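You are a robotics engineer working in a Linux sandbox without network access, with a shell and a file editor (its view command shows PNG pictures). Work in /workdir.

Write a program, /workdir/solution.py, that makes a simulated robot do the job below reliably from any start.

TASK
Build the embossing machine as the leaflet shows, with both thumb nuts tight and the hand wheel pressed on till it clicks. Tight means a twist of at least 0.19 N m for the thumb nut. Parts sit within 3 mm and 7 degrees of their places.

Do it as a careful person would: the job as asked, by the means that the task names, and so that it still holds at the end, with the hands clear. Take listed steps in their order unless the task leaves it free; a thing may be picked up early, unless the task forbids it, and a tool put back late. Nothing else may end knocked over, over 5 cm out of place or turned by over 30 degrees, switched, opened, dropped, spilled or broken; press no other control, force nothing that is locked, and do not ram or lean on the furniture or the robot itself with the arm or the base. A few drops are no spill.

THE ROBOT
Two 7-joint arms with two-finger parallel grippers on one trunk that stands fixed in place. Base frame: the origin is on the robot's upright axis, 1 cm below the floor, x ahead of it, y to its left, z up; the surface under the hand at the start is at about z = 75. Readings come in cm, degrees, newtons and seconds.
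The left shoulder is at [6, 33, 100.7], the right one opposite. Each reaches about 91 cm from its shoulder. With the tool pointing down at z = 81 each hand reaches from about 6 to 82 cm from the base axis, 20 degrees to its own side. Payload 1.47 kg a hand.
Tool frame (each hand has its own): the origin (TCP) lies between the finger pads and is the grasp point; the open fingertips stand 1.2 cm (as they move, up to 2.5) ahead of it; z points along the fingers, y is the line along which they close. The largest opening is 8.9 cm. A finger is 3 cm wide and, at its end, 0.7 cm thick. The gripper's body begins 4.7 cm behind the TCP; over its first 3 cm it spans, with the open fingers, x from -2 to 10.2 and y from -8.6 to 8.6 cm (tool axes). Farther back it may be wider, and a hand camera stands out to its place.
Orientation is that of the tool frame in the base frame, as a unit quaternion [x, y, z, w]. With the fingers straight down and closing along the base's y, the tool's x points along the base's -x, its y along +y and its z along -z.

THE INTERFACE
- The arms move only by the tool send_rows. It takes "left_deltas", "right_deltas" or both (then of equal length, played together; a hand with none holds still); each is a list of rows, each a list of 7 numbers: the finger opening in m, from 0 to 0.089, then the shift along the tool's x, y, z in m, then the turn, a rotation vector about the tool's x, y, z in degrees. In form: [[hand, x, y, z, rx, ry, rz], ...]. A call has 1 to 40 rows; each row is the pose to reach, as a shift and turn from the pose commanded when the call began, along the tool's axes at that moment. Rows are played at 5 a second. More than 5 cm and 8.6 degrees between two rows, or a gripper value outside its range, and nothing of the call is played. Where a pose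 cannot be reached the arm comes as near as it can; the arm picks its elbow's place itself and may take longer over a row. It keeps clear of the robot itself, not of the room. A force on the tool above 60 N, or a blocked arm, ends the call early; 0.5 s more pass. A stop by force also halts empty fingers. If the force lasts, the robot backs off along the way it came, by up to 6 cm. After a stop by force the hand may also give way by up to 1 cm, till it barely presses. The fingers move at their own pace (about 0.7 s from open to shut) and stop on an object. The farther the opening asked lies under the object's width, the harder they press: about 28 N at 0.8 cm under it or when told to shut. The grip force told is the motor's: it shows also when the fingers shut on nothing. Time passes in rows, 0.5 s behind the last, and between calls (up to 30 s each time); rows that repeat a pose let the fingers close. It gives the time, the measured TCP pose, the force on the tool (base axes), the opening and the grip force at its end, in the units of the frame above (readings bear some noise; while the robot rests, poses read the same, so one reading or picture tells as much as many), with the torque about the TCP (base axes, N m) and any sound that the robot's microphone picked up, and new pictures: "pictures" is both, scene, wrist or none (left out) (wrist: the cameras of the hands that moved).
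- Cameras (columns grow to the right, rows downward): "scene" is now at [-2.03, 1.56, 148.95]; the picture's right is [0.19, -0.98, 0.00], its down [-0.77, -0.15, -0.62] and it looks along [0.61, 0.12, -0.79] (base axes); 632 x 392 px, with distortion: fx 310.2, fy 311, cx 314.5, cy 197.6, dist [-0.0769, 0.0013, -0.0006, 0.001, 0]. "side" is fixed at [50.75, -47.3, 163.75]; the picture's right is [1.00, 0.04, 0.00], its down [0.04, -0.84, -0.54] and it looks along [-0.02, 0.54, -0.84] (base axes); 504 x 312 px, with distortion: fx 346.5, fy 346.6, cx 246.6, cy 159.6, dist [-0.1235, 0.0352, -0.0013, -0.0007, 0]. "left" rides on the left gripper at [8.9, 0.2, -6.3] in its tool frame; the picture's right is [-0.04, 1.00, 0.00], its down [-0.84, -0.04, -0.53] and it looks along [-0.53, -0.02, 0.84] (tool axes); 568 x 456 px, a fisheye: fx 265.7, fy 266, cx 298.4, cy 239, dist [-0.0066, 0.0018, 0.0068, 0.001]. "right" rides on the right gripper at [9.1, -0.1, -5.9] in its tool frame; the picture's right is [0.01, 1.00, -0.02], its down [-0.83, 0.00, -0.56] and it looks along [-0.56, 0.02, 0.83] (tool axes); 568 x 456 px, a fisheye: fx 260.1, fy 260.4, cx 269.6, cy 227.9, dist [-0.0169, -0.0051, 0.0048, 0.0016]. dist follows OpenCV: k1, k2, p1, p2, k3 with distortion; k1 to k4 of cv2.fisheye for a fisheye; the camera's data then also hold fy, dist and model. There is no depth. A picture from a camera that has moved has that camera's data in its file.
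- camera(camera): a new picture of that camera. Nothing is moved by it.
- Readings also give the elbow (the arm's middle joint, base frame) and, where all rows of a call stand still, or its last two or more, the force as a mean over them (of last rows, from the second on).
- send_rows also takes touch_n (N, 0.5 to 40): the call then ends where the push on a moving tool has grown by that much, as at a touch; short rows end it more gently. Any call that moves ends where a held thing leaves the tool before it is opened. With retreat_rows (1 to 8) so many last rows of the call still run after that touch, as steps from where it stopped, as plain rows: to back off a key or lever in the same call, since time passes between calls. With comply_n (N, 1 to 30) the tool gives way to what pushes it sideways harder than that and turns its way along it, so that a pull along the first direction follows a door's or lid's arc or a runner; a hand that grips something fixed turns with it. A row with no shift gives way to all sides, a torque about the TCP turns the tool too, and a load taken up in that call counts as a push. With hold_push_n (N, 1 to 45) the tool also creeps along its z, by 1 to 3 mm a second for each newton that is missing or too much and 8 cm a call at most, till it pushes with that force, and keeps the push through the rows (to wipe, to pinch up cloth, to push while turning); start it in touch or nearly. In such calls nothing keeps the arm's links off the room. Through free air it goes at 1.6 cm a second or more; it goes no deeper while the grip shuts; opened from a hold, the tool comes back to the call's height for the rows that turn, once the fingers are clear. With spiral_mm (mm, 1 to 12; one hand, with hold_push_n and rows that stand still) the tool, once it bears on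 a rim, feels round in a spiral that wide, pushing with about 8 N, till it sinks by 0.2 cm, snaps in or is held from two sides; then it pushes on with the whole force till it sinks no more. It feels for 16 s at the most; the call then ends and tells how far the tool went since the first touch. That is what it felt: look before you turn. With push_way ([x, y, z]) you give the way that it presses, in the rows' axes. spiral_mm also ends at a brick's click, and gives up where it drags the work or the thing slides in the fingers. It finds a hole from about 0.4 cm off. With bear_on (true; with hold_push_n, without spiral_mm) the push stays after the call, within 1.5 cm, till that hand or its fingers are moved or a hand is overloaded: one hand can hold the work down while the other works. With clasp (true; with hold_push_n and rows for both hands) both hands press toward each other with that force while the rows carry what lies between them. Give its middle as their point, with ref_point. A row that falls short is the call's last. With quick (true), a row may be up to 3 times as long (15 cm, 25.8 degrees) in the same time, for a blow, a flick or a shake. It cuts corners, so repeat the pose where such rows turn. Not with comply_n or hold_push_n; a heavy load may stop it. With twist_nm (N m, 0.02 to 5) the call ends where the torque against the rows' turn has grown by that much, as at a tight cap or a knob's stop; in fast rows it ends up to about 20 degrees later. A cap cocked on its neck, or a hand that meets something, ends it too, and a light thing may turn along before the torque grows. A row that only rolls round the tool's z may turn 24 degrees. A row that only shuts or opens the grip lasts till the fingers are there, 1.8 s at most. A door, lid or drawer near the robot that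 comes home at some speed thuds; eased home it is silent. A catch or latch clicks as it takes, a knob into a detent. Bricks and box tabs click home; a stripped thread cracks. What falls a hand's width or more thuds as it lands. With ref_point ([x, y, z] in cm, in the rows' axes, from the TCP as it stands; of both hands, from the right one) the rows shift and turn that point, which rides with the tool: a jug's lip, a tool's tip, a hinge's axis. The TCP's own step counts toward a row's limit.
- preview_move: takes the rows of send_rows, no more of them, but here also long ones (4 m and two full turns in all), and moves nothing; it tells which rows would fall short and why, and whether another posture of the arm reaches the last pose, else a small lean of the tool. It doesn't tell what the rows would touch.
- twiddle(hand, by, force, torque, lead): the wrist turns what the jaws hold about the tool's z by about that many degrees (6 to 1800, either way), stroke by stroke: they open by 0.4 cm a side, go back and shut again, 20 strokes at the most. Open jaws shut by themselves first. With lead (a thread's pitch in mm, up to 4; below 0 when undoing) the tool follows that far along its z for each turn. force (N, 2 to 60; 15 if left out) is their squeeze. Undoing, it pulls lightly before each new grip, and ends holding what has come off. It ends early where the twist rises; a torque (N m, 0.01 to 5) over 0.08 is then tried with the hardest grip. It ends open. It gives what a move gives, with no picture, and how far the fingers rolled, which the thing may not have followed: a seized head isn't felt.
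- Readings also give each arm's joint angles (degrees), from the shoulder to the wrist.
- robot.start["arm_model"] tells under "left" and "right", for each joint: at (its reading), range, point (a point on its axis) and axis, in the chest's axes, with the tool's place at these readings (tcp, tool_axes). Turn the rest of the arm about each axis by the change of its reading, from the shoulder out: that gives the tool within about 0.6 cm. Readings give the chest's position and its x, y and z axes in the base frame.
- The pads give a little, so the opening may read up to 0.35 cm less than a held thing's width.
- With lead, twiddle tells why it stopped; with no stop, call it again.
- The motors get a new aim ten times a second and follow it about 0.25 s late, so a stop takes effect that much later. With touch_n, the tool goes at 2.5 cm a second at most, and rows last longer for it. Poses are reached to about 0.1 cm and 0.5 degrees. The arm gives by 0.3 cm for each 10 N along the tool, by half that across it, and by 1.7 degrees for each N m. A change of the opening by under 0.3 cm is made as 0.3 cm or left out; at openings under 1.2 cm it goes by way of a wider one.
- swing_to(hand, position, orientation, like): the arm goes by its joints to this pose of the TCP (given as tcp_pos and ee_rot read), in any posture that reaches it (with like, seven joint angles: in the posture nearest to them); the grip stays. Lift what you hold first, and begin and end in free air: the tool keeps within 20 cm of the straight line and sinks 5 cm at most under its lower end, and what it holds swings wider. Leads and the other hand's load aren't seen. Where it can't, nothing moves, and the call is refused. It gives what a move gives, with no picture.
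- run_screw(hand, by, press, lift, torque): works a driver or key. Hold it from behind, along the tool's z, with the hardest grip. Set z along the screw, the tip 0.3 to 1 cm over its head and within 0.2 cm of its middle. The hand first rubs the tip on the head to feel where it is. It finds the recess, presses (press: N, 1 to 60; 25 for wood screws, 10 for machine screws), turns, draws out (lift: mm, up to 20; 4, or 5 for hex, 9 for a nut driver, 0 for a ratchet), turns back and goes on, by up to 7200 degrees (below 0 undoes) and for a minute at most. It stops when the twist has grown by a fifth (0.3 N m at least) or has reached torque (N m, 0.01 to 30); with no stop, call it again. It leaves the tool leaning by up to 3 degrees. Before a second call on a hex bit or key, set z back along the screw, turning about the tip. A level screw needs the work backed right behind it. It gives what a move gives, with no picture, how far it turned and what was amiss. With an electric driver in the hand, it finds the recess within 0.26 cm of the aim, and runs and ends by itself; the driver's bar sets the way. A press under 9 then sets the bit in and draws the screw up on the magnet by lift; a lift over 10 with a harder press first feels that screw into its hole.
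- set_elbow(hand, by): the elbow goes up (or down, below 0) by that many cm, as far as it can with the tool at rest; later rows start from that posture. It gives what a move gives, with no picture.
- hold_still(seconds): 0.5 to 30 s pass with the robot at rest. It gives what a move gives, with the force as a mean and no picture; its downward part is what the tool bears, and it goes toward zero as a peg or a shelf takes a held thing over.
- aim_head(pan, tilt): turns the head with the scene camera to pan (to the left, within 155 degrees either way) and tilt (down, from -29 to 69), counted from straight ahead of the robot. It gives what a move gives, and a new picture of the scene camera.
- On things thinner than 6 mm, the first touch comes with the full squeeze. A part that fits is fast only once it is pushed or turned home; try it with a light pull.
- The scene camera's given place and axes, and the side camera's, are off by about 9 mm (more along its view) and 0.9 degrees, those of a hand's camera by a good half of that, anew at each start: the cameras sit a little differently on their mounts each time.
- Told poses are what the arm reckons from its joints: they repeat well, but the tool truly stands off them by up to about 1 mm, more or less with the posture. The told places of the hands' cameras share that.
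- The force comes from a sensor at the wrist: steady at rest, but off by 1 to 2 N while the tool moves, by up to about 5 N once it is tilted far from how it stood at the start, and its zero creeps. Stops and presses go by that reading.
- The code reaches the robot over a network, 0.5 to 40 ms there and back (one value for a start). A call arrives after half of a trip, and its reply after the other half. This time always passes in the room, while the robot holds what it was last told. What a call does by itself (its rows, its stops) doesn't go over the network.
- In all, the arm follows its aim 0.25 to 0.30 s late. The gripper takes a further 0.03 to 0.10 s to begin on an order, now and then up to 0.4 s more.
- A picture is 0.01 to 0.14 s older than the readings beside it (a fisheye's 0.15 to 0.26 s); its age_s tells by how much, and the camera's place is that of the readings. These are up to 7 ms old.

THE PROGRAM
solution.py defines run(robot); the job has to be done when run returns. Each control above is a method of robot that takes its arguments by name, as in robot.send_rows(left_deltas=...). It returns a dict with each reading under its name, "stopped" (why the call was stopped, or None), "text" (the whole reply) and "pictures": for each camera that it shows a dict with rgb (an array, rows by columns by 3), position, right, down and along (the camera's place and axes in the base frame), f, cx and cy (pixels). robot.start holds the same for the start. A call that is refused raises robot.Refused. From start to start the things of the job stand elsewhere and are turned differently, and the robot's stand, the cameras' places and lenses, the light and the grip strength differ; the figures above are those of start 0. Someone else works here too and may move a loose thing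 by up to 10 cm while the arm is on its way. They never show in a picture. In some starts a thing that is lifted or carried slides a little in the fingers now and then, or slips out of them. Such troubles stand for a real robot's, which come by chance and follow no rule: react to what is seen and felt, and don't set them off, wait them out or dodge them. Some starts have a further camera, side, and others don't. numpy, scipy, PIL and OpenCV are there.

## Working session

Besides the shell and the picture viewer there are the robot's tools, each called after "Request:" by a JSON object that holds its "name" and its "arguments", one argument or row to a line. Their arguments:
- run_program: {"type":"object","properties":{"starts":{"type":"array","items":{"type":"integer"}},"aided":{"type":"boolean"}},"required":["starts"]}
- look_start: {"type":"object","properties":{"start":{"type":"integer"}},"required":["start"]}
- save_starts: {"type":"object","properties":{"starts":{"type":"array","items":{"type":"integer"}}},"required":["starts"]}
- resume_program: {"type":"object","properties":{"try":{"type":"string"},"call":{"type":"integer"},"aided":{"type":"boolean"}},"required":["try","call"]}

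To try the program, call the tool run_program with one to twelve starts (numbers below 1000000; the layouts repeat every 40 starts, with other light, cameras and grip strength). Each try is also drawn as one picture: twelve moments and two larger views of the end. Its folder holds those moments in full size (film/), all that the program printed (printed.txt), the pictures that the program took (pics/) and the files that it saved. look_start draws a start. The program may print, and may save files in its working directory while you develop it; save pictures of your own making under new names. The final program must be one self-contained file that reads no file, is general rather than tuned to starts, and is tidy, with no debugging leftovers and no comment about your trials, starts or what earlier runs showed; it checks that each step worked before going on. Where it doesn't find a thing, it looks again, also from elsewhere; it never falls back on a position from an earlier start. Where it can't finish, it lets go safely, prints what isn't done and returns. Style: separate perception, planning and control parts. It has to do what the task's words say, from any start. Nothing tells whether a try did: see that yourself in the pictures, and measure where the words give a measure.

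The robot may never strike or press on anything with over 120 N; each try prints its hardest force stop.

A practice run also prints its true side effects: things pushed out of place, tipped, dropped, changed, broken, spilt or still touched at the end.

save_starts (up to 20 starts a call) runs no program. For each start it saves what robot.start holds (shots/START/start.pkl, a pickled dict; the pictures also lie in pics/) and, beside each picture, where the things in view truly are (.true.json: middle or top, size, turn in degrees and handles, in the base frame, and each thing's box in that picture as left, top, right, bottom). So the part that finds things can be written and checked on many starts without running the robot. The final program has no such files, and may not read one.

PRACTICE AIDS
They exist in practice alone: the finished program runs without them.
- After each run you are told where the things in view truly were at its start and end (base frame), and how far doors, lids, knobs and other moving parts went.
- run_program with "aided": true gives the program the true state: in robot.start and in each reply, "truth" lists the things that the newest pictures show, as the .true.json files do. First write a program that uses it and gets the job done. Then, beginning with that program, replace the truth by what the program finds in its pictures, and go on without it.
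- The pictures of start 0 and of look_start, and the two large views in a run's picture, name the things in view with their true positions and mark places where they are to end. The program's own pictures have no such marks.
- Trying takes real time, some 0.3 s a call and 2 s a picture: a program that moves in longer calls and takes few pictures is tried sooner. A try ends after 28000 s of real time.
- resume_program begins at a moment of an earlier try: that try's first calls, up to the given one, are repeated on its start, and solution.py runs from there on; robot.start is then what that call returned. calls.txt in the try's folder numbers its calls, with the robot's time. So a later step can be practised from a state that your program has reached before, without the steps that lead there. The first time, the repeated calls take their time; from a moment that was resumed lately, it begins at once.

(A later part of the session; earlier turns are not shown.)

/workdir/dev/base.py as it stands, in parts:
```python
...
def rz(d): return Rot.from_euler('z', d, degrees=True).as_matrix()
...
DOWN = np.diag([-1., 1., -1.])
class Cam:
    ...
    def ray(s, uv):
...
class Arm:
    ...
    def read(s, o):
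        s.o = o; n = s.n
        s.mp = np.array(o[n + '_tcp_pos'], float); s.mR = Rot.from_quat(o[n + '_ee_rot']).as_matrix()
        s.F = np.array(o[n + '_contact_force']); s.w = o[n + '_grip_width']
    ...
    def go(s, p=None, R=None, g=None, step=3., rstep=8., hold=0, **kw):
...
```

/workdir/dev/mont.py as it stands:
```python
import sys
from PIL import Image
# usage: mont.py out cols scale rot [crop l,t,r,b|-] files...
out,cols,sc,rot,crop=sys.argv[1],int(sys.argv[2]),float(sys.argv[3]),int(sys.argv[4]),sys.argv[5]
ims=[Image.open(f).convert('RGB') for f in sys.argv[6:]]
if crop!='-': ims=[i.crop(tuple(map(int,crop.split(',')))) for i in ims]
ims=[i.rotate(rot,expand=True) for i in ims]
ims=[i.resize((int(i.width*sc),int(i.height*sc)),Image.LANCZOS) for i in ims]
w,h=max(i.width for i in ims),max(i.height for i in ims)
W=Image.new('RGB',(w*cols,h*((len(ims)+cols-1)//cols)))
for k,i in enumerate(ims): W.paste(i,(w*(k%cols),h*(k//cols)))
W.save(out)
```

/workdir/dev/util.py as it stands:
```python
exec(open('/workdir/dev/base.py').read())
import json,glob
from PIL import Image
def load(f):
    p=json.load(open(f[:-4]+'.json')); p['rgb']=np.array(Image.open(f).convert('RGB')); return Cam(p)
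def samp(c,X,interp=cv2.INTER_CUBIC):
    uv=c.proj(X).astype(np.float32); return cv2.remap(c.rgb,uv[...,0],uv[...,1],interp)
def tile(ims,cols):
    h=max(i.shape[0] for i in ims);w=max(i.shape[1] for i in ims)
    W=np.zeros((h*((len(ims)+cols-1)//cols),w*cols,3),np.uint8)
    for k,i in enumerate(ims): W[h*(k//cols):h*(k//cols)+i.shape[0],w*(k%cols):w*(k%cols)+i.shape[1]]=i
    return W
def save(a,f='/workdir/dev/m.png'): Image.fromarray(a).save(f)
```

Request:
{"name": "run_program", "arguments": {
  "starts": [20],
  "aided": true
}}

```text
start 20: the program ran to its end; ended at 107 s after 42 calls; force stops 0; side effects: none; picture: runs/006_start20/film.png
truly, at the start (base frame, cm): long roller middle [53.2, 14.3, 77.2], turned -163.0 degrees; short roller middle [59.5, 17.0, 77.2], turned -163.0 degrees; top bridge middle [66.5, 18.4, 77.2], turned 107.0 degrees; bearing block middle [45.1, -25.8, 76.1], turned 79.0 degrees; bearing block middle [39.5, -31.4, 75.4], turned 64.0 degrees; bearing block middle [49.3, -39.1, 76.1], turned 71.0 degrees; bearing block middle [41.2, -41.8, 76.1], turned -97.0 degrees; feed platform middle [59.7, -33.1, 77.1], turned 67.0 degrees; feed platform middle [58.5, -46.1, 77.1], turned -113.0 degrees; thumb nut middle [49.6, -46.1, 75.8], turned 166.0 degrees; thumb nut middle [47.0, -41.9, 75.8], turned 65.0 degrees; hand wheel middle [50.5, -31.3, 78.4], turned 73.0 degrees; embosser frame middle [58.2, -6.6, 80.6], turned -73.0 degrees; fittings board middle [52.3, -37.9, 77.1], turned -107.0 degrees; roller board middle [60.4, 17.1, 75.6], turned -73.0 degrees
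truly, at the end (base frame, cm): long roller middle [53.2, 14.3, 77.2], turned -163.0 degrees; short roller middle [59.5, 17.0, 77.2], turned -163.0 degrees; top bridge middle [66.5, 18.4, 77.2], turned 107.0 degrees; bearing block middle [45.1, -25.9, 76.1], turned 79.0 degrees; bearing block middle [39.5, -31.4, 75.4], turned 64.0 degrees; bearing block middle [49.3, -39.1, 76.1], turned 71.0 degrees; bearing block middle [41.2, -41.8, 76.1], turned -97.0 degrees; feed platform middle [59.7, -33.1, 77.1], turned 67.0 degrees; feed platform middle [58.5, -46.1, 77.1], turned -113.0 degrees; thumb nut middle [49.6, -46.1, 75.8], turned 166.0 degrees; thumb nut middle [47.0, -41.9, 75.8], turned 65.0 degrees; hand wheel middle [50.5, -32.2, 77.9], turned 110.0 degrees; fittings board middle [52.3, -37.9, 77.1], turned -107.0 degrees; embosser frame middle [58.2, -6.6, 80.6], turned -73.0 degrees; roller board middle [60.4, 17.1, 75.6], turned -73.0 degrees; embosser leaflet middle [88.1, -8.6, 87.7], turned -117.0 degrees
2, 115.5, -12.6, 30.5, 148.6]
frame 107.0 60 tcp [58.3  -6.92 89.48] [0.04 0.01 0.05] [ 0.17  0.26 -0.1 ] [-34.1, 47.3, 66.2, 98.5, -17.0, 56.3, 104.3]
frame 152.0 50 tcp [57.68 -6.32 90.19] [ 0.02 -0.01  0.01] [-0.2   0.08  0.02] [-18.0, 52.9, 64.2, 77.7, -29.9, 83.4, 71.4]
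frame 77.0 32 tcp [58.53 -5.16 95.17] [-0.09 -0.06  0.01] [ 0.16 -0.02  0.09] [-9.7, 33.8, 50.5, 85.8, -26.5, 72.8, 146.8]
hand wheel 0 15 tcp [ 56.43 -31.3   86.91] [-0.02 -0.01  0.05] [-0.15 -0.2  -0.21] [19.0, 26.9, -20.6, 97.4, 9.2, 74.5, 175.5]
hand wheel 0 60 tcp [ 53.51 -31.3   84.27] [ 0.    0.02 -0.04] [ 0.03 -0.24  0.36] [42.6, 4.8, -36.1, 149.3, 21.4, -1.2, 165.5]
hand wheel -60 60 tcp [ 52.   -33.9   84.27] [ 0.56  0.91 -0.01] [ 0.04 -0.   21.23] [95.8, 80.2, -90.5, 138.6, 85.2, 55.1, 175.5]
hand wheel 70 60 tcp [ 51.53 -28.47  84.27] [0.01 0.   0.02] [-0.02 -0.05  0.35] [73.8, 58.2, -91.9, 131.3, 86.9, 87.6, 51.7]
bearing block 0 15 tcp [ 51.03 -25.8   84.61] [ 0.02  0.04 -0.04] [-0.11  0.02  0.02] [71.5, 73.9, -92.5, 106.0, 64.0, 101.9, 144.6]
bearing block 0 60 tcp [ 48.11 -25.8   81.97] [-0.04  0.03  0.01] [-0.14  0.23  0.08] [110.0, 86.5, -90.9, 151.0, 106.9, 66.8, 134.6]
bearing block -60 60 tcp [ 46.6  -28.4   81.97] [0.77 1.27 0.02] [ 4.900e-01 -1.000e-02  2.901e+01] [112.6, 86.7, -88.8, 147.8, 91.9, 59.0, 175.1]
bearing block 70 60 tcp [ 46.13 -22.97  81.97] [-0.03 -0.02  0.01] [-0.18 -0.1  -0.01] [89.9, 73.8, -96.3, 143.9, 98.4, 96.3, 55.6]
thumb nut 0 15 tcp [ 55.53 -46.1   84.31] [ 0.01  0.01 -0.06] [-0.11  0.25  0.02] [40.7, 81.8, -94.8, 91.5, 67.7, 105.0, 126.2]
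thumb nut 0 60 tcp [ 52.61 -46.1   81.67] [-0.05  0.03 -0.01] [-0.14 -0.02  0.08] [67.3, 83.6, -91.8, 140.5, 111.8, 78.8, 103.2]
thumb nut -60 60 tcp [ 51.1  -48.7   81.67] [0.21 0.23 0.06] [ 0.07 -0.37  2.09] [73.9, 79.9, -85.7, 136.1, 88.5, 51.8, 175.5]
thumb nut 70 60 tcp [ 50.63 -43.27  81.67] [-0.04  0.03 -0.04] [ 0.17 -0.02  0.11] [46.7, 63.4, -87.0, 123.9, 85.3, 96.3, 35.0]
feed platform 0 15 tcp [ 65.63 -33.1   85.61] [ 0.13 -0.06  0.03] [-0.02  0.14 -0.11] [33.7, 77.2, -87.5, 59.7, 69.8, 109.7, 152.4]
feed platform 0 60 tcp [ 62.71 -33.1   82.97] [-0.1  -0.02 -0.02] [-0.19 -0.13 -0.17] [74.9, 82.9, -89.7, 123.8, 106.6, 67.8, 126.3]
feed platform -60 60 tcp [ 61.2  -35.7   82.97] [ 0.54  0.95 -0.05] [ 0.38  0.15 21.82] [77.5, 88.8, -90.3, 120.2, 91.3, 62.1, 175.0]
feed platform 70 60 tcp [ 60.73 -30.27  82.97] [ 0.01 -0.06  0.04] [-0.3  -0.32 -0.07] [57.1, 74.5, -89.6, 111.9, 99.0, 99.2, 56.6]
```

```bash
cd /workdir; tail -n +2 runs/006_start20/printed.txt | head -22 | cut -c1-170; fs=$(ls runs/006_start20/pics/*.png | grep -v /000_ ); echo $fs | tr ' ' '\n' | xargs -n1 basename | tr '\n' ' '; python3 dev/mont.py dev/m.png 3 1.1 180 - $(echo $fs | tr ' ' '\n' | head -9)
```

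```text
frame 17.0 32 tcp [61.25 -5.67 90.47] [ 0.02  0.05 -0.02] [ 0.02 -0.11 -0.09] [29.7, 46.4, 9.4, 60.0, -7.2, 74.0, -124.9]
frame 17.0 60 tcp [57.88 -6.7  89.48] [-0.02 -0.04 -0.02] [-0.18  0.13  0.26] [44.9, 30.6, -1.4, 92.9, -32.8, 47.1, -98.3]
frame -28.0 55 tcp [58.59 -6.81 89.47] [0.04 0.06 0.08] [ 0.04  0.25 -0.37] [24.0, 27.5, 15.4, 101.1, -19.8, 30.8, -156.9]
frame -73.0 60 tcp [58.1  -6.28 89.48] [-0.06 -0.19 -0.15] [0.51 0.34 5.29] [-25.9, 76.6, 89.4, 98.1, -78.7, 60.3, -175.3]
frame -73.0 15 tcp [ 59.9  -12.17  91.11] [-1.56  5.28 -1.46] [-37.45 -13.64   4.62] [-20.4, 88.4, 101.2, 92.8, -90.0, 78.4, -175.4]
frame -118.0 50 tcp [57.92 -7.12 90.19] [ 0.37  0.09 -0.58] [-5.01 -0.14 49.91] [-20.2, 88.3, 101.2, 92.7, -90.0, 78.4, -175.3]
frame -153.0 35 tcp [55.83 -7.81 90.63] [ 2.46  0.78 -1.01] [-20.53   7.23  83.97] [-20.2, 88.3, 101.2, 92.7, -90.0, 78.4, -175.3]
frame -73.0 32 tcp [58.63 -8.01 95.17] [-0.32  0.96 -5.41] [-20.71  -7.63   4.78] [-19.7, 87.9, 101.2, 91.8, -89.5, 79.1, -175.5]
frame 17.0 12 tcp [64.29 -4.74 90.79] [-1.82 -0.54 -0.21] [ -5.39 -11.18 -21.3 ] [20.8, 76.8, 89.1, 19.1, -73.7, 106.0, -142.5]
top bridge 0 15 tcp [72.43 18.4  85.71] [ -6.45 -14.79   3.  ] [-4.46 -4.92 -2.7 ] [13.1, 75.8, 74.1, 20.2, -60.3, 106.0, -148.6]
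top bridge 0 55 tcp [68.98 18.4  83.88] [-0.    0.03  0.08] [-0.11 -0.32 -0.02] [-42.2, 65.3, 76.9, 100.7, -88.2, 60.6, -119.4]
top bridge -60 45 tcp [68.03 15.75 84.18] [ 0.22  0.62 -0.11] [-1.04 -1.93 13.65] [-40.9, 86.6, 94.5, 91.7, -88.5, 79.4, -175.3]
top bridge 60 45 tcp [68.03 21.05 84.18] [-0.03 -0.   -0.01] [ 0.11 -0.32 -0.13] [-32.6, 77.1, 88.5, 84.0, -89.5, 94.4, -69.3]
short roller 0 15 tcp [65.43 17.   85.71] [ 0.02 -0.05  0.11] [-0.44  0.02  0.18] [-15.6, 80.3, 91.8, 51.2, -72.4, 110.8, -141.0]
short roller 0 55 tcp [61.98 17.   83.88] [ 0.04  0.08 -0.06] [ 0.41  0.04 -0.27] [-50.3, 83.3, 93.3, 115.8, -103.8, 81.0, -113.0]
short roller -60 45 tcp [61.03 14.35 84.18] [ 0.12  0.22 -0.01] [-0.46 -0.97  5.64] [-47.3, 87.2, 96.1, 106.2, -87.4, 81.3, -175.2]
short roller 60 45 tcp [61.03 19.65 84.18] [-0.07 -0.    0.01] [-0.23  0.28 -0.1 ] [-40.7, 76.7, 92.1, 101.0, -87.5, 95.9, -60.1]
long roller 0 15 tcp [59.13 14.3  85.71] [ 0.05 -0.01  0.01] [0.02 0.25 0.11] [-26.2, 82.3, 96.1, 74.9, -70.3, 108.7, -127.2]
long roller 0 55 tcp [55.68 14.3  83.88] [-0.04 -0.01 -0.05] [ 0.02 -0.43 -0.11] [-52.3, 83.0, 95.0, 126.9, -104.1, 83.8, -103.8]
long roller -60 45 tcp [54.73 11.65 84.18] [ 0.06  0.06 -0.01] [-0.12 -0.04  0.36] [-49.5, 87.3, 97.0, 116.5, -86.2, 82.1, -172.2]
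long roller 60 45 tcp [54.73 16.95 84.18] [-0.01 -0.02  0.05] [ 0.31  0.08 -0.34] [-43.2, 75.0, 93.9, 112.5, -84.8, 96.2, -51.3]
frame 62.0 55 tcp [58.41 -6.21 89.47] [-0.02  0.05  0.01] [ 0.   -0.17  0.06] [-26.9, 26.6, 54.2, 115.5, -12.6, 30.5, 148.6]
001_left.png 002_left.png 003_left.png 005_left.png 006_left.png 007_left.png 009_left.png 010_left.png 011_left.png 012_left.png 014_left.png 015_left.png 016_left.png 018_left.png 019_left.png 020_left.png 022_left.png 023_left.png 025_left.png 026_left.png 027_left.png 030_right.png 032_right.png 033_right.png 034_right.png 036_right.png 037_right.png 039_right.png 040_right.png 042_right.png 043_right.png 045_right.png 046_right.png 048_right.png 049_right.png 051_right.png 052_right.png 054_right.png 055_right.png 057_right.png 058_right.png 
```

View /workdir/dev/m.png

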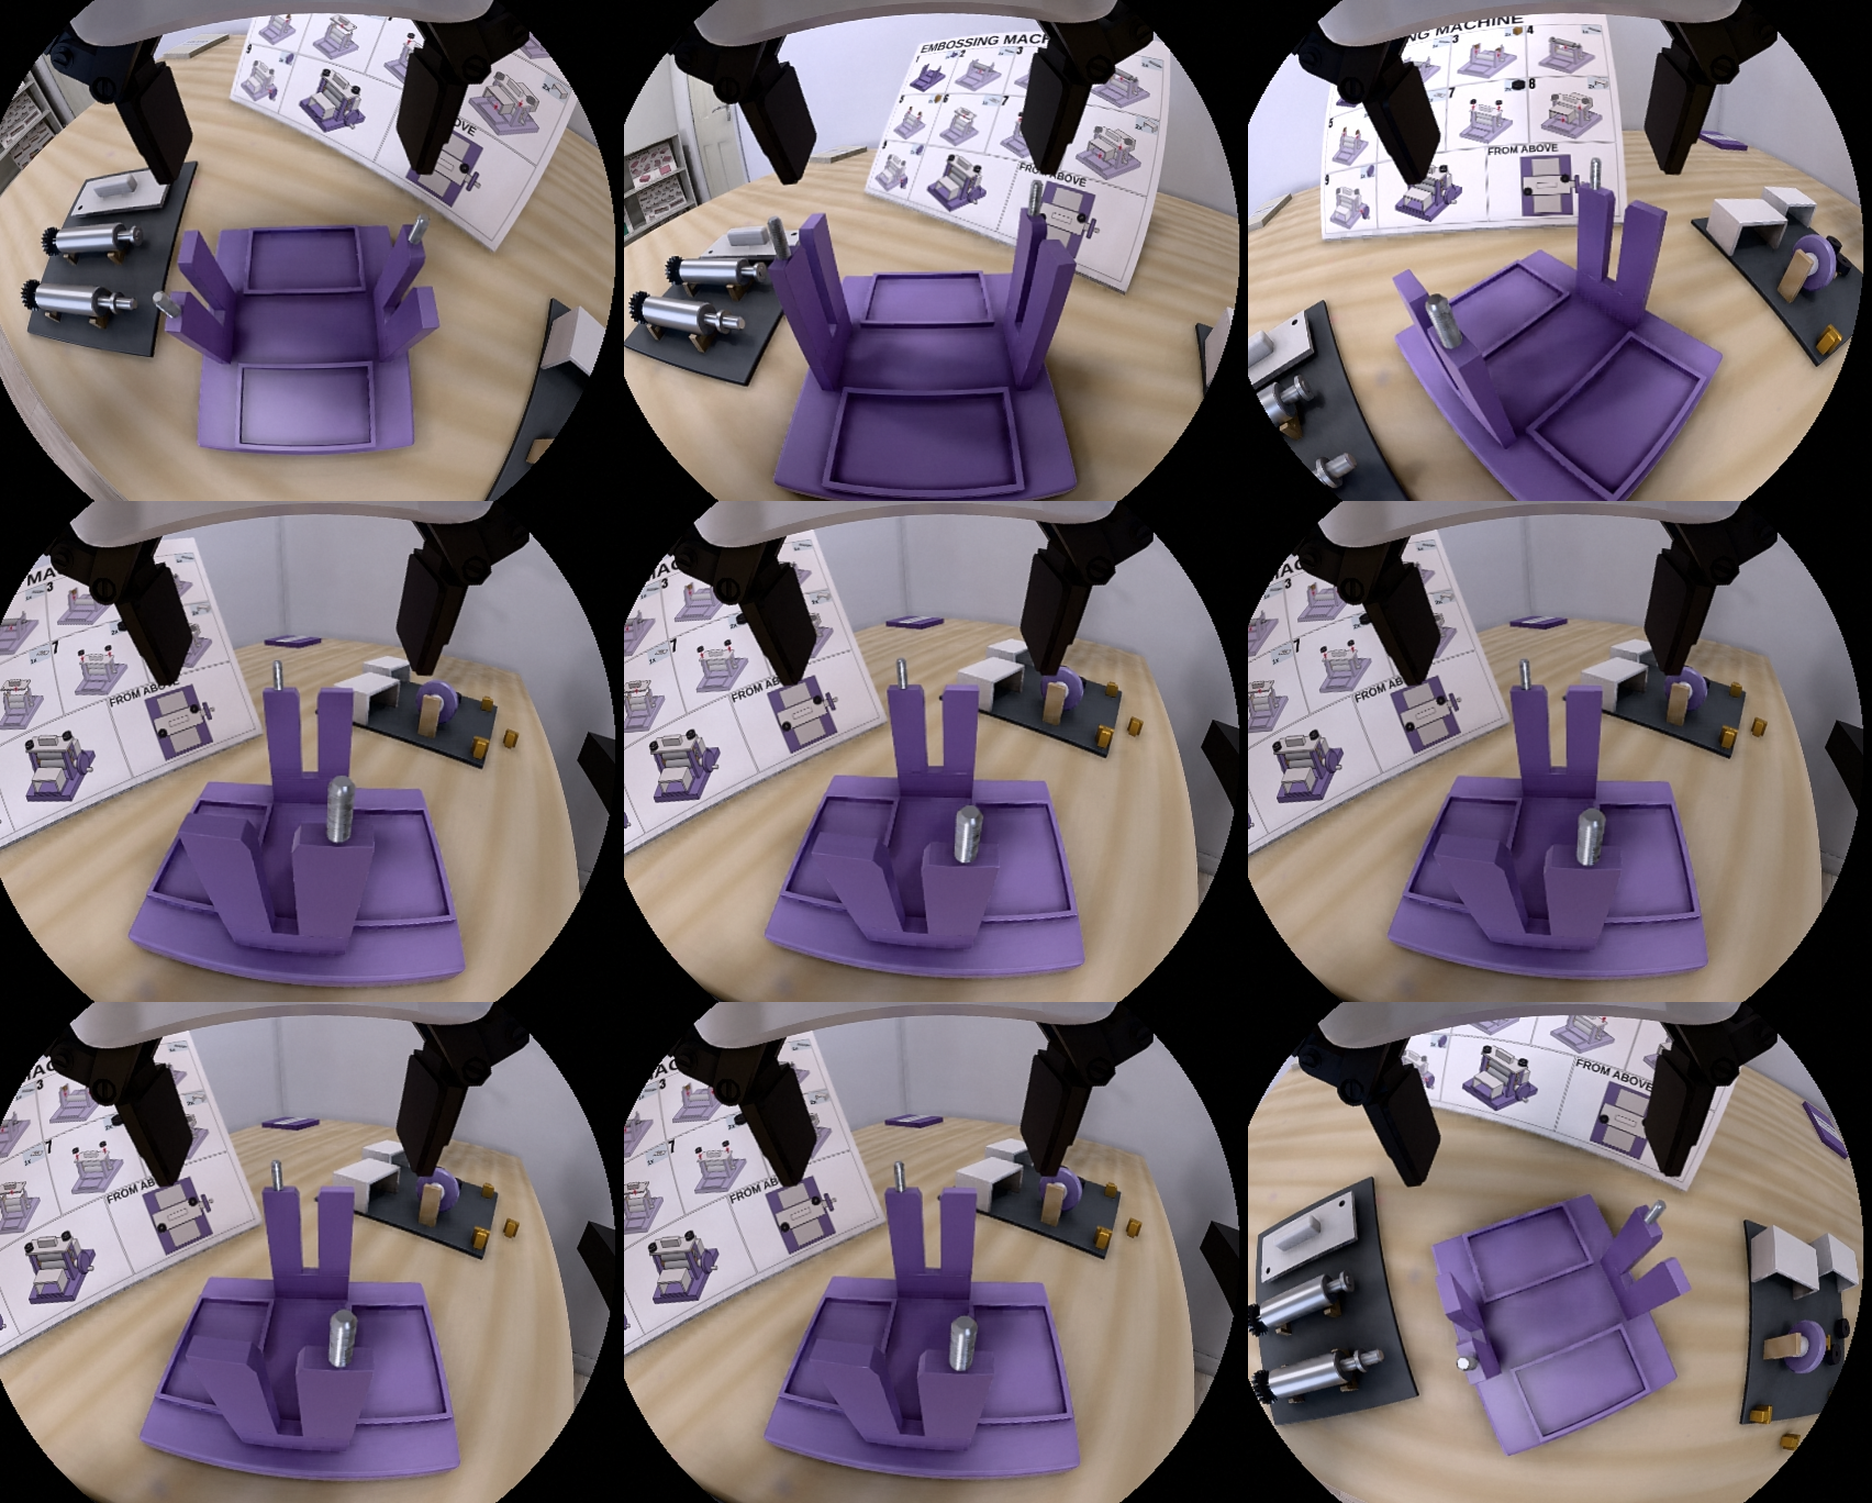

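```bash
cd /workdir; fs=$(ls runs/006_start20/pics/*.png | grep -v /000_ ); python3 dev/mont.py dev/m.png 3 1.3 180 60,0,520,330 $(echo $fs | tr ' ' '\n' | sed -n '11,15p;18,21p'); python3 dev/mont.py dev/m2.png 4 1.3 180 100,20,460,300 $(echo $fs | tr ' ' '\n' | sed -n '26,41p')
```

```text
(no output)
```

View /workdir/dev/m.png

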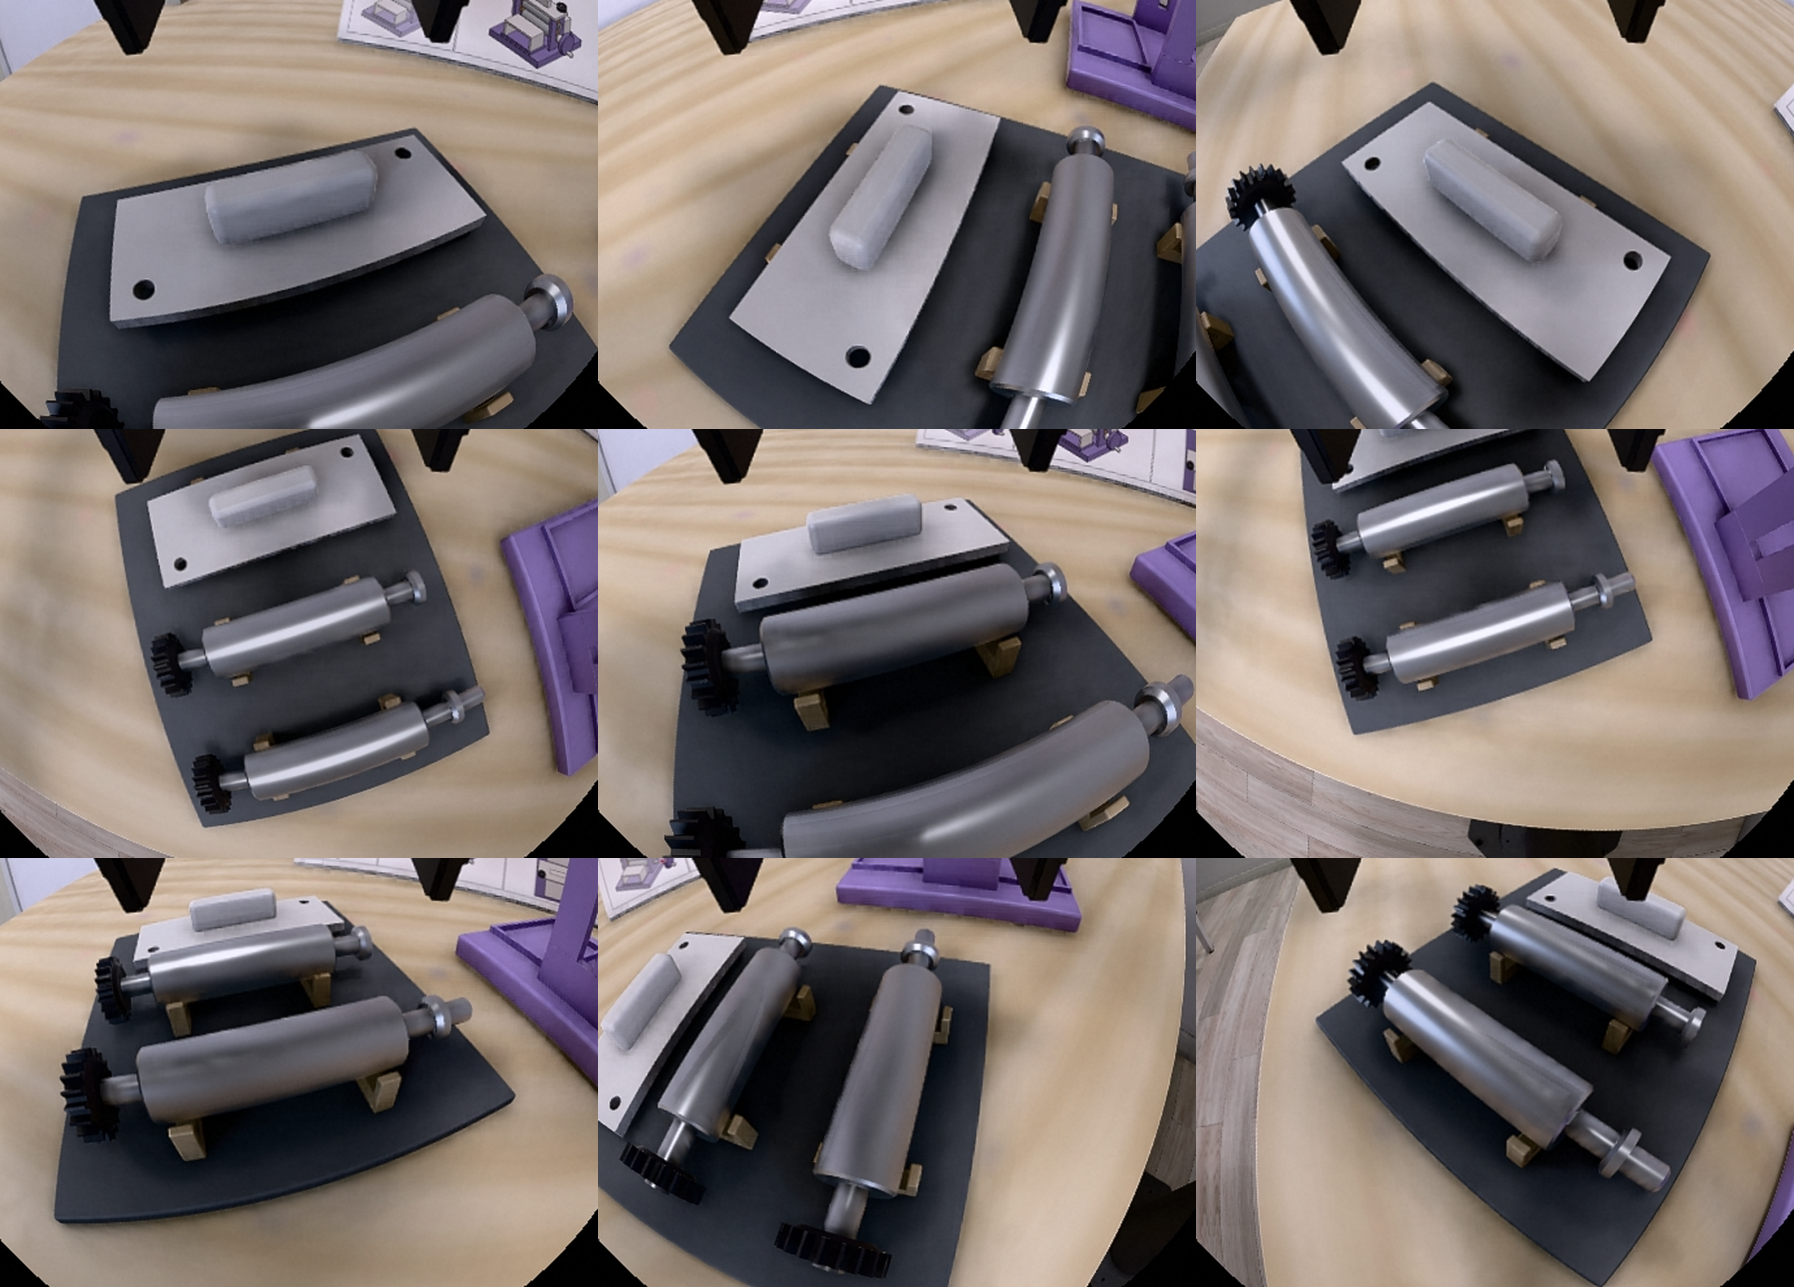

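View /workdir/dev/m2.png

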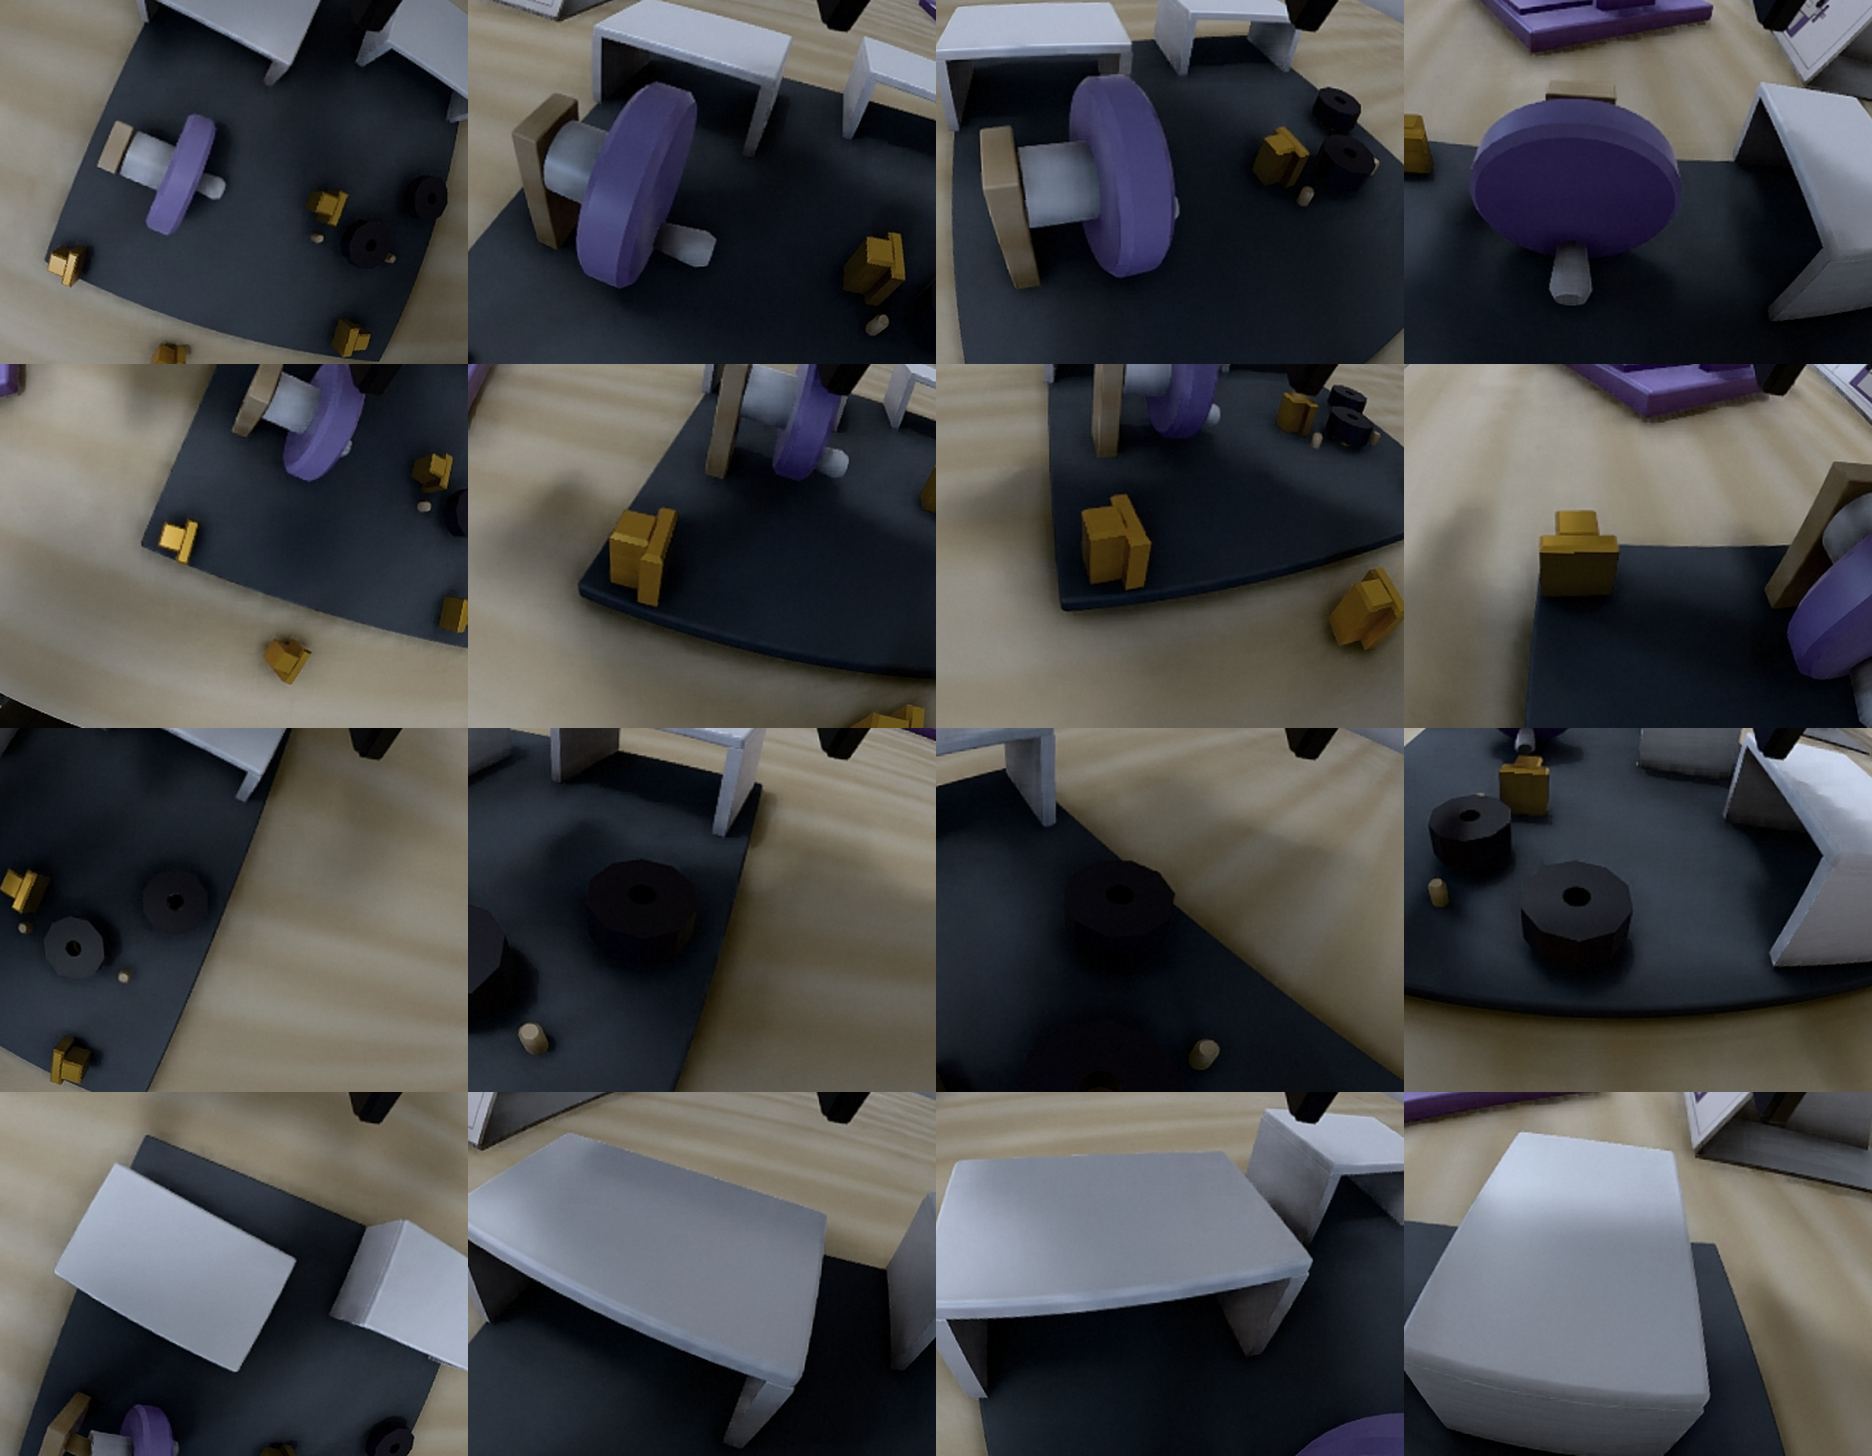

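```bash
cd /workdir; cat > dev/ba.py <<'E'
exec(open('/workdir/dev/util.py').read())
import sys
from scipy.optimize import least_squares
def corrected(c,x):
    import copy
    d=copy.copy(c); d.p=c.p+c.R@x[:3]; d.R=c.R@Rot.from_rotvec(np.radians(x[3:6])).as_matrix(); return d
def calib(fs):
    cs=[load(f) for f in fs]
    sift=cv2.SIFT_create(contrastThreshold=0.02,enable_precise_upscale=True)
    K=[]
    for c in cs:
        g=cv2.cvtColor(c.rgb,cv2.COLOR_RGB2GRAY)
        kp,de=sift.detectAndCompute(g,None)
        uv=np.array([k.pt for k in kp]); K.append((c.ray(uv)@c.R,de,uv))
    bf=cv2.BFMatcher(); M=[]
    for i in range(len(cs)):
        for j in range(i):
            b=cs[i].p-cs[j].p
            if np.linalg.norm(b)<2: continue
            for m,n in bf.knnMatch(K[i][1],K[j][1],k=2):
                if m.distance<.75*n.distance and np.linalg.norm(K[i][2][m.queryIdx]-K[j][2][m.trainIdx])>4:
                    M.append((i,j,*K[i][0][m.queryIdx],*K[j][0][m.trainIdx]))
    M=np.array(M); I,J=M[:,0].astype(int),M[:,1].astype(int)
    P=np.array([c.p for c in cs]);R=np.array([c.R for c in cs])
    def res(x):
        p=P+R@x[:3]; r=R@Rot.from_rotvec(np.radians(x[3:6])).as_matrix()
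        a=np.einsum('nij,nj->ni',r[I],M[:,2:5]); b=np.einsum('nij,nj->ni',r[J],M[:,5:8]); t=p[I]-p[J]
        na,nb=np.cross(t,a),np.cross(t,b)
        return 262*(na*b).sum(1)/np.sqrt((na**2).sum(1)+(nb**2).sum(1))
    x=np.zeros(6)
    for sc in (4,1,.4):
        x=least_squares(res,x,loss='cauchy',f_scale=sc).x
    r=res(x); ok=abs(r)<1.5
    print(len(M),ok.sum(),'rms',r[ok].std().round(3),'med',np.median(abs(r[ok])).round(3),x.round(3))
    return x
if __name__=='__main__':
    out={}
    for h in ('left','right'):
        fs=sorted(glob.glob(f'{sys.argv[1]}/pics/*{h}.png'))
        out[h]=calib(fs); calib(fs[::2]); calib(fs[1::2])
    pickle.dump(out,open(sys.argv[1].rstrip('/').split('/')[-1].join(['dev/cal_','.pkl']),'wb'))
E
time python3 dev/ba.py runs/006_start20
```

```text
15812 6356 rms 0.473 med 0.254 [-0.652 -0.146 -0.003  0.36  -0.281 -0.718]
3616 1629 rms 0.399 med 0.217 [-0.62  -0.144  0.022  0.431 -0.339 -0.738]
4061 1523 rms 0.528 med 0.297 [-0.77  -0.225 -0.005  0.253 -0.17  -0.758]
5630 947 rms 0.544 med 0.272 [ 0.039  0.381  1.123 -0.327 -0.035 -0.144]
1772 398 rms 0.502 med 0.232 [ 0.154  0.584  1.    -0.367  0.073 -0.268]
905 70 rms 0.805 med 0.489 [-0.578 -0.984  1.917 -3.359  0.307 -1.311]
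real	0m8.115s
user	0m12.874s
sys	0m0.393s
```

```bash
cd /workdir; cat >> dev/util.py <<'E'
import copy
def corrected(c,x):
    d=copy.copy(c); d.p=c.p+c.R@x[:3]; d.R=c.R@Rot.from_rotvec(np.radians(x[3:6])).as_matrix(); return d
def ortho(c,O,R,s,axes,fix,ra,rb,ppc=40,gain=1.,grid=1.):
    a=np.arange(ra[0],ra[1],1/ppc); b=np.arange(rb[1],rb[0],-1/ppc)
    A,B=np.meshgrid(a,b); L=np.full(A.shape+(3,),float(fix)); L[...,axes[0]]=A; L[...,axes[1]]=B
    im=samp(c,np.array(O)+s*L@R.T); im=(255*(im/255.)**(1/gain)).astype(np.uint8)
    ov=im.copy()
    for v in np.arange(np.ceil(ra[0]/grid)*grid,ra[1],grid):
        x=int(round((v-ra[0])*ppc)); cv2.line(ov,(x,0),(x,9999),(0,255,0),1); cv2.putText(im,'%g'%v,(x+1,10),0,.35,(255,255,0)); cv2.putText(ov,'%g'%v,(x+1,10),0,.35,(255,255,0))
    for v in np.arange(np.ceil(rb[0]/grid)*grid,rb[1],grid):
        y=int(round((rb[1]-v)*ppc)); cv2.line(ov,(0,y),(9999,y),(0,255,0),1); cv2.putText(im,'%g'%v,(1,y-1),0,.35,(255,255,0)); cv2.putText(ov,'%g'%v,(1,y-1),0,.35,(255,255,0))
    return cv2.addWeighted(im,.75,ov,.25,0)
E
python3 - <<'E'
exec(open('dev/util.py').read())
S={}
for s in range(40):
    th={}
    for f in glob.glob(f'shots/{s}/pics/*.true.json'):
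        for t in json.load(open(f))['things']: th[t['name']]=t
    if 'embosser frame' in th:
        k=(sum(th['embosser frame']['size'][:2]))/32
        for n,t in th.items(): S.setdefault(n,[]).append(list(np.array(t['size'])/k)+[(t['centre'][2]-th['embosser frame']['foot_top_z'][0])/k])
for n,v in S.items(): print(n,np.mean(v,0).round(3),np.median(v,0).round(2),np.std(v,0).round(3))
cal=pickle.load(open('dev/cal_006_start20.pkl','rb'))
g=lambda n:corrected(load(f'runs/006_start20/pics/{n}.png'),cal[n[4:]])
O=[58.2,-6.6,74.4];R=rz(-73);s=1.035
save(tile([ortho(g('001_left'),O,R,s,(0,1),1.5,(-8,8),(-9.5,9.5),36,1.3),ortho(g('002_left'),O,R,s,(0,2),-2.5,(-8,8),(-1,13),36,1.3),ortho(g('005_left'),O,R,s,(1,2),4.8,(-6,6),(-1,13),46,1.3)],3))
E
```

```text
long roller [ 2.913  2.913 15.091  2.702] [ 2.92  2.92 15.09  2.7 ] [0.026 0.026 0.03  0.038]
short roller [ 2.913  2.913 13.569  2.699] [ 2.92  2.92 13.57  2.7 ] [0.026 0.026 0.034 0.044]
top bridge [13.275  5.437  2.513  2.575] [13.27  5.43  2.51  2.67] [0.037 0.032 0.027 0.2  ]
bearing block [1.365 1.81  1.967 1.586] [1.36 1.81 1.97 1.59] [0.029 0.03  0.03  0.041]
feed platform [8.046 5.031 4.024 2.58 ] [8.05 5.03 4.03 2.61] [0.035 0.029 0.031 0.096]
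thumb nut [2.707 2.707 1.505 1.359] [2.71 2.71 1.5  1.36] [0.026 0.026 0.028 0.037]
hand wheel [5.232 5.232 4.523 3.899] [5.23 5.23 4.53 3.9 ] [0.032 0.032 0.033 0.049]
roller board [18.11  22.141  2.312  1.16 ] [18.11 22.14  2.32  1.16] [0.036 0.04  0.028 0.036]
embosser frame [14.491 17.509 11.872  5.939] [14.49 17.51 11.87  5.95] [0.016 0.016 0.032 0.041]
fittings board [21.128 22.139  5.233  2.615] [21.13 22.14  5.23  2.61] [0.032 0.038 0.033 0.035]
embosser leaflet [42.023 19.31  26.514 13.274] [41.74 19.18 26.34 13.12] [2.161 0.993 1.364 0.69 ]
```

View /workdir/dev/m.png

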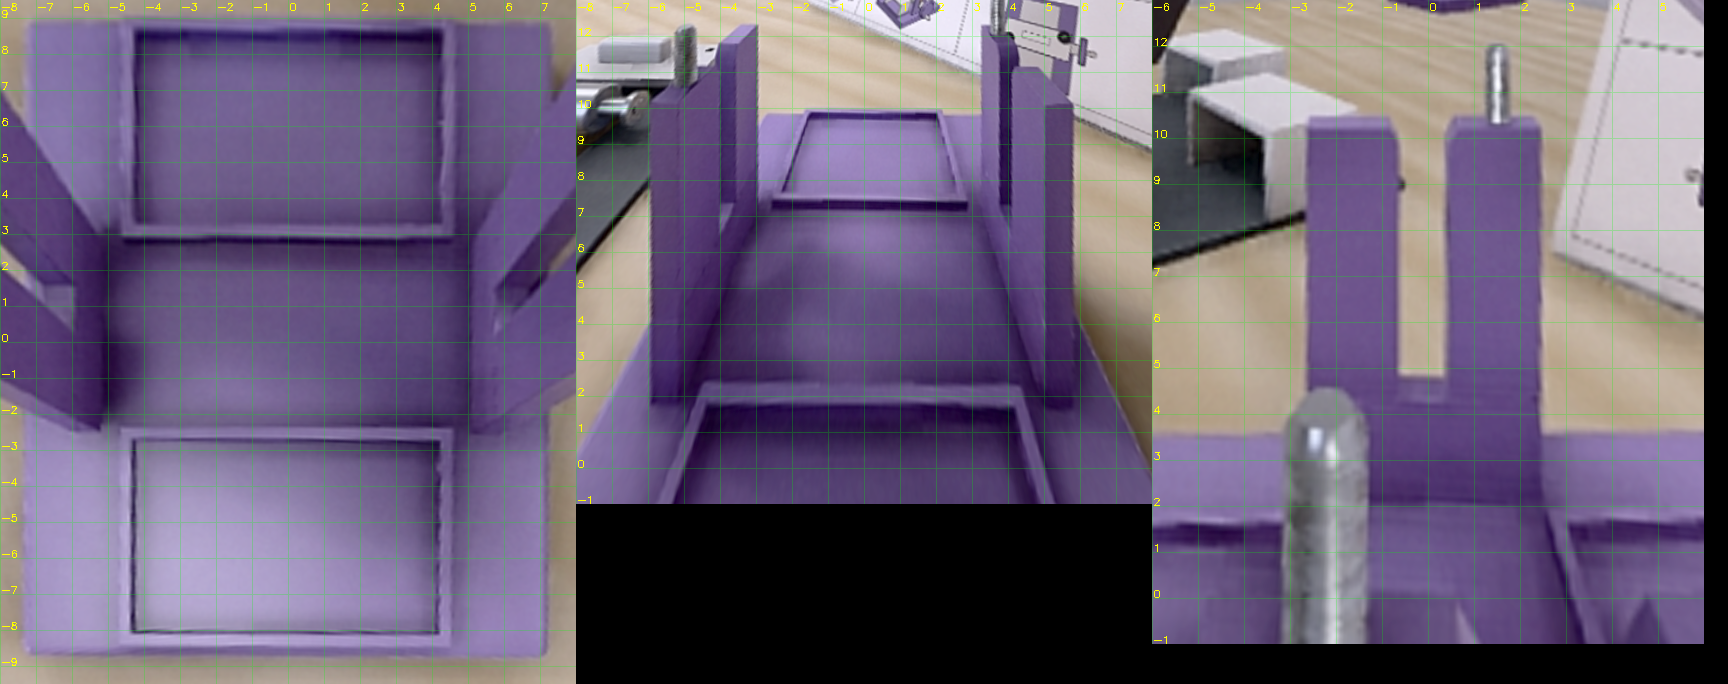

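```bash
cd /workdir; cat > dev/ex1.py <<'E'
def brief(o, h='left'):
    print('   ', ' | '.join(l for l in o['text'].split('\n') if not l.startswith(('right' if h == 'left' else 'left', 'chest', 'head'))))
def run(robot):
    L, Rr = Arm(robot, 'left'), Arm(robot, 'right')
    T = {}
    for t in robot.start['truth']: T.setdefault(t['name'], []).append(t)
    f = T['embosser frame'][0]; s = f['size'][1] / 17.4
    O = np.array(f['centre'][:2] + [f['foot_top_z'][0]]); RF = rz(f['yaw'])
    R = rz(f['yaw'] + 90) @ DOWN
    p = O + s * RF @ [-5.4, 0, 9]
    o = robot.preview_move(left_deltas=[[.05, -.4, 0, 0, 0, 0, 0], [.05, -.1, 0, 0, 0, 0, 170]]); print(o)
    o = robot.swing_to(hand='left', position=list(p + [0, 0, 9]), orientation=list(Rot.from_matrix(R).as_quat()), like=[40, 45, 0, 60, 0, 75, -125]); brief(o)
    L.read(o); L.p, L.R = p + [0, 0, 9], R
    brief(L.go(p, g=4, hold=2))
    brief(L.go(g=0, hold=3))
    brief(L.go(p + [-8, 0, 0], touch_n=25, hold=2, pictures='both'))
    brief(L.go(g=4))
    brief(L.go(L.p + [0, 0, 12], pictures='scene'))
E
cat dev/base.py dev/ex1.py > solution.py
```

```text
(no output)
```

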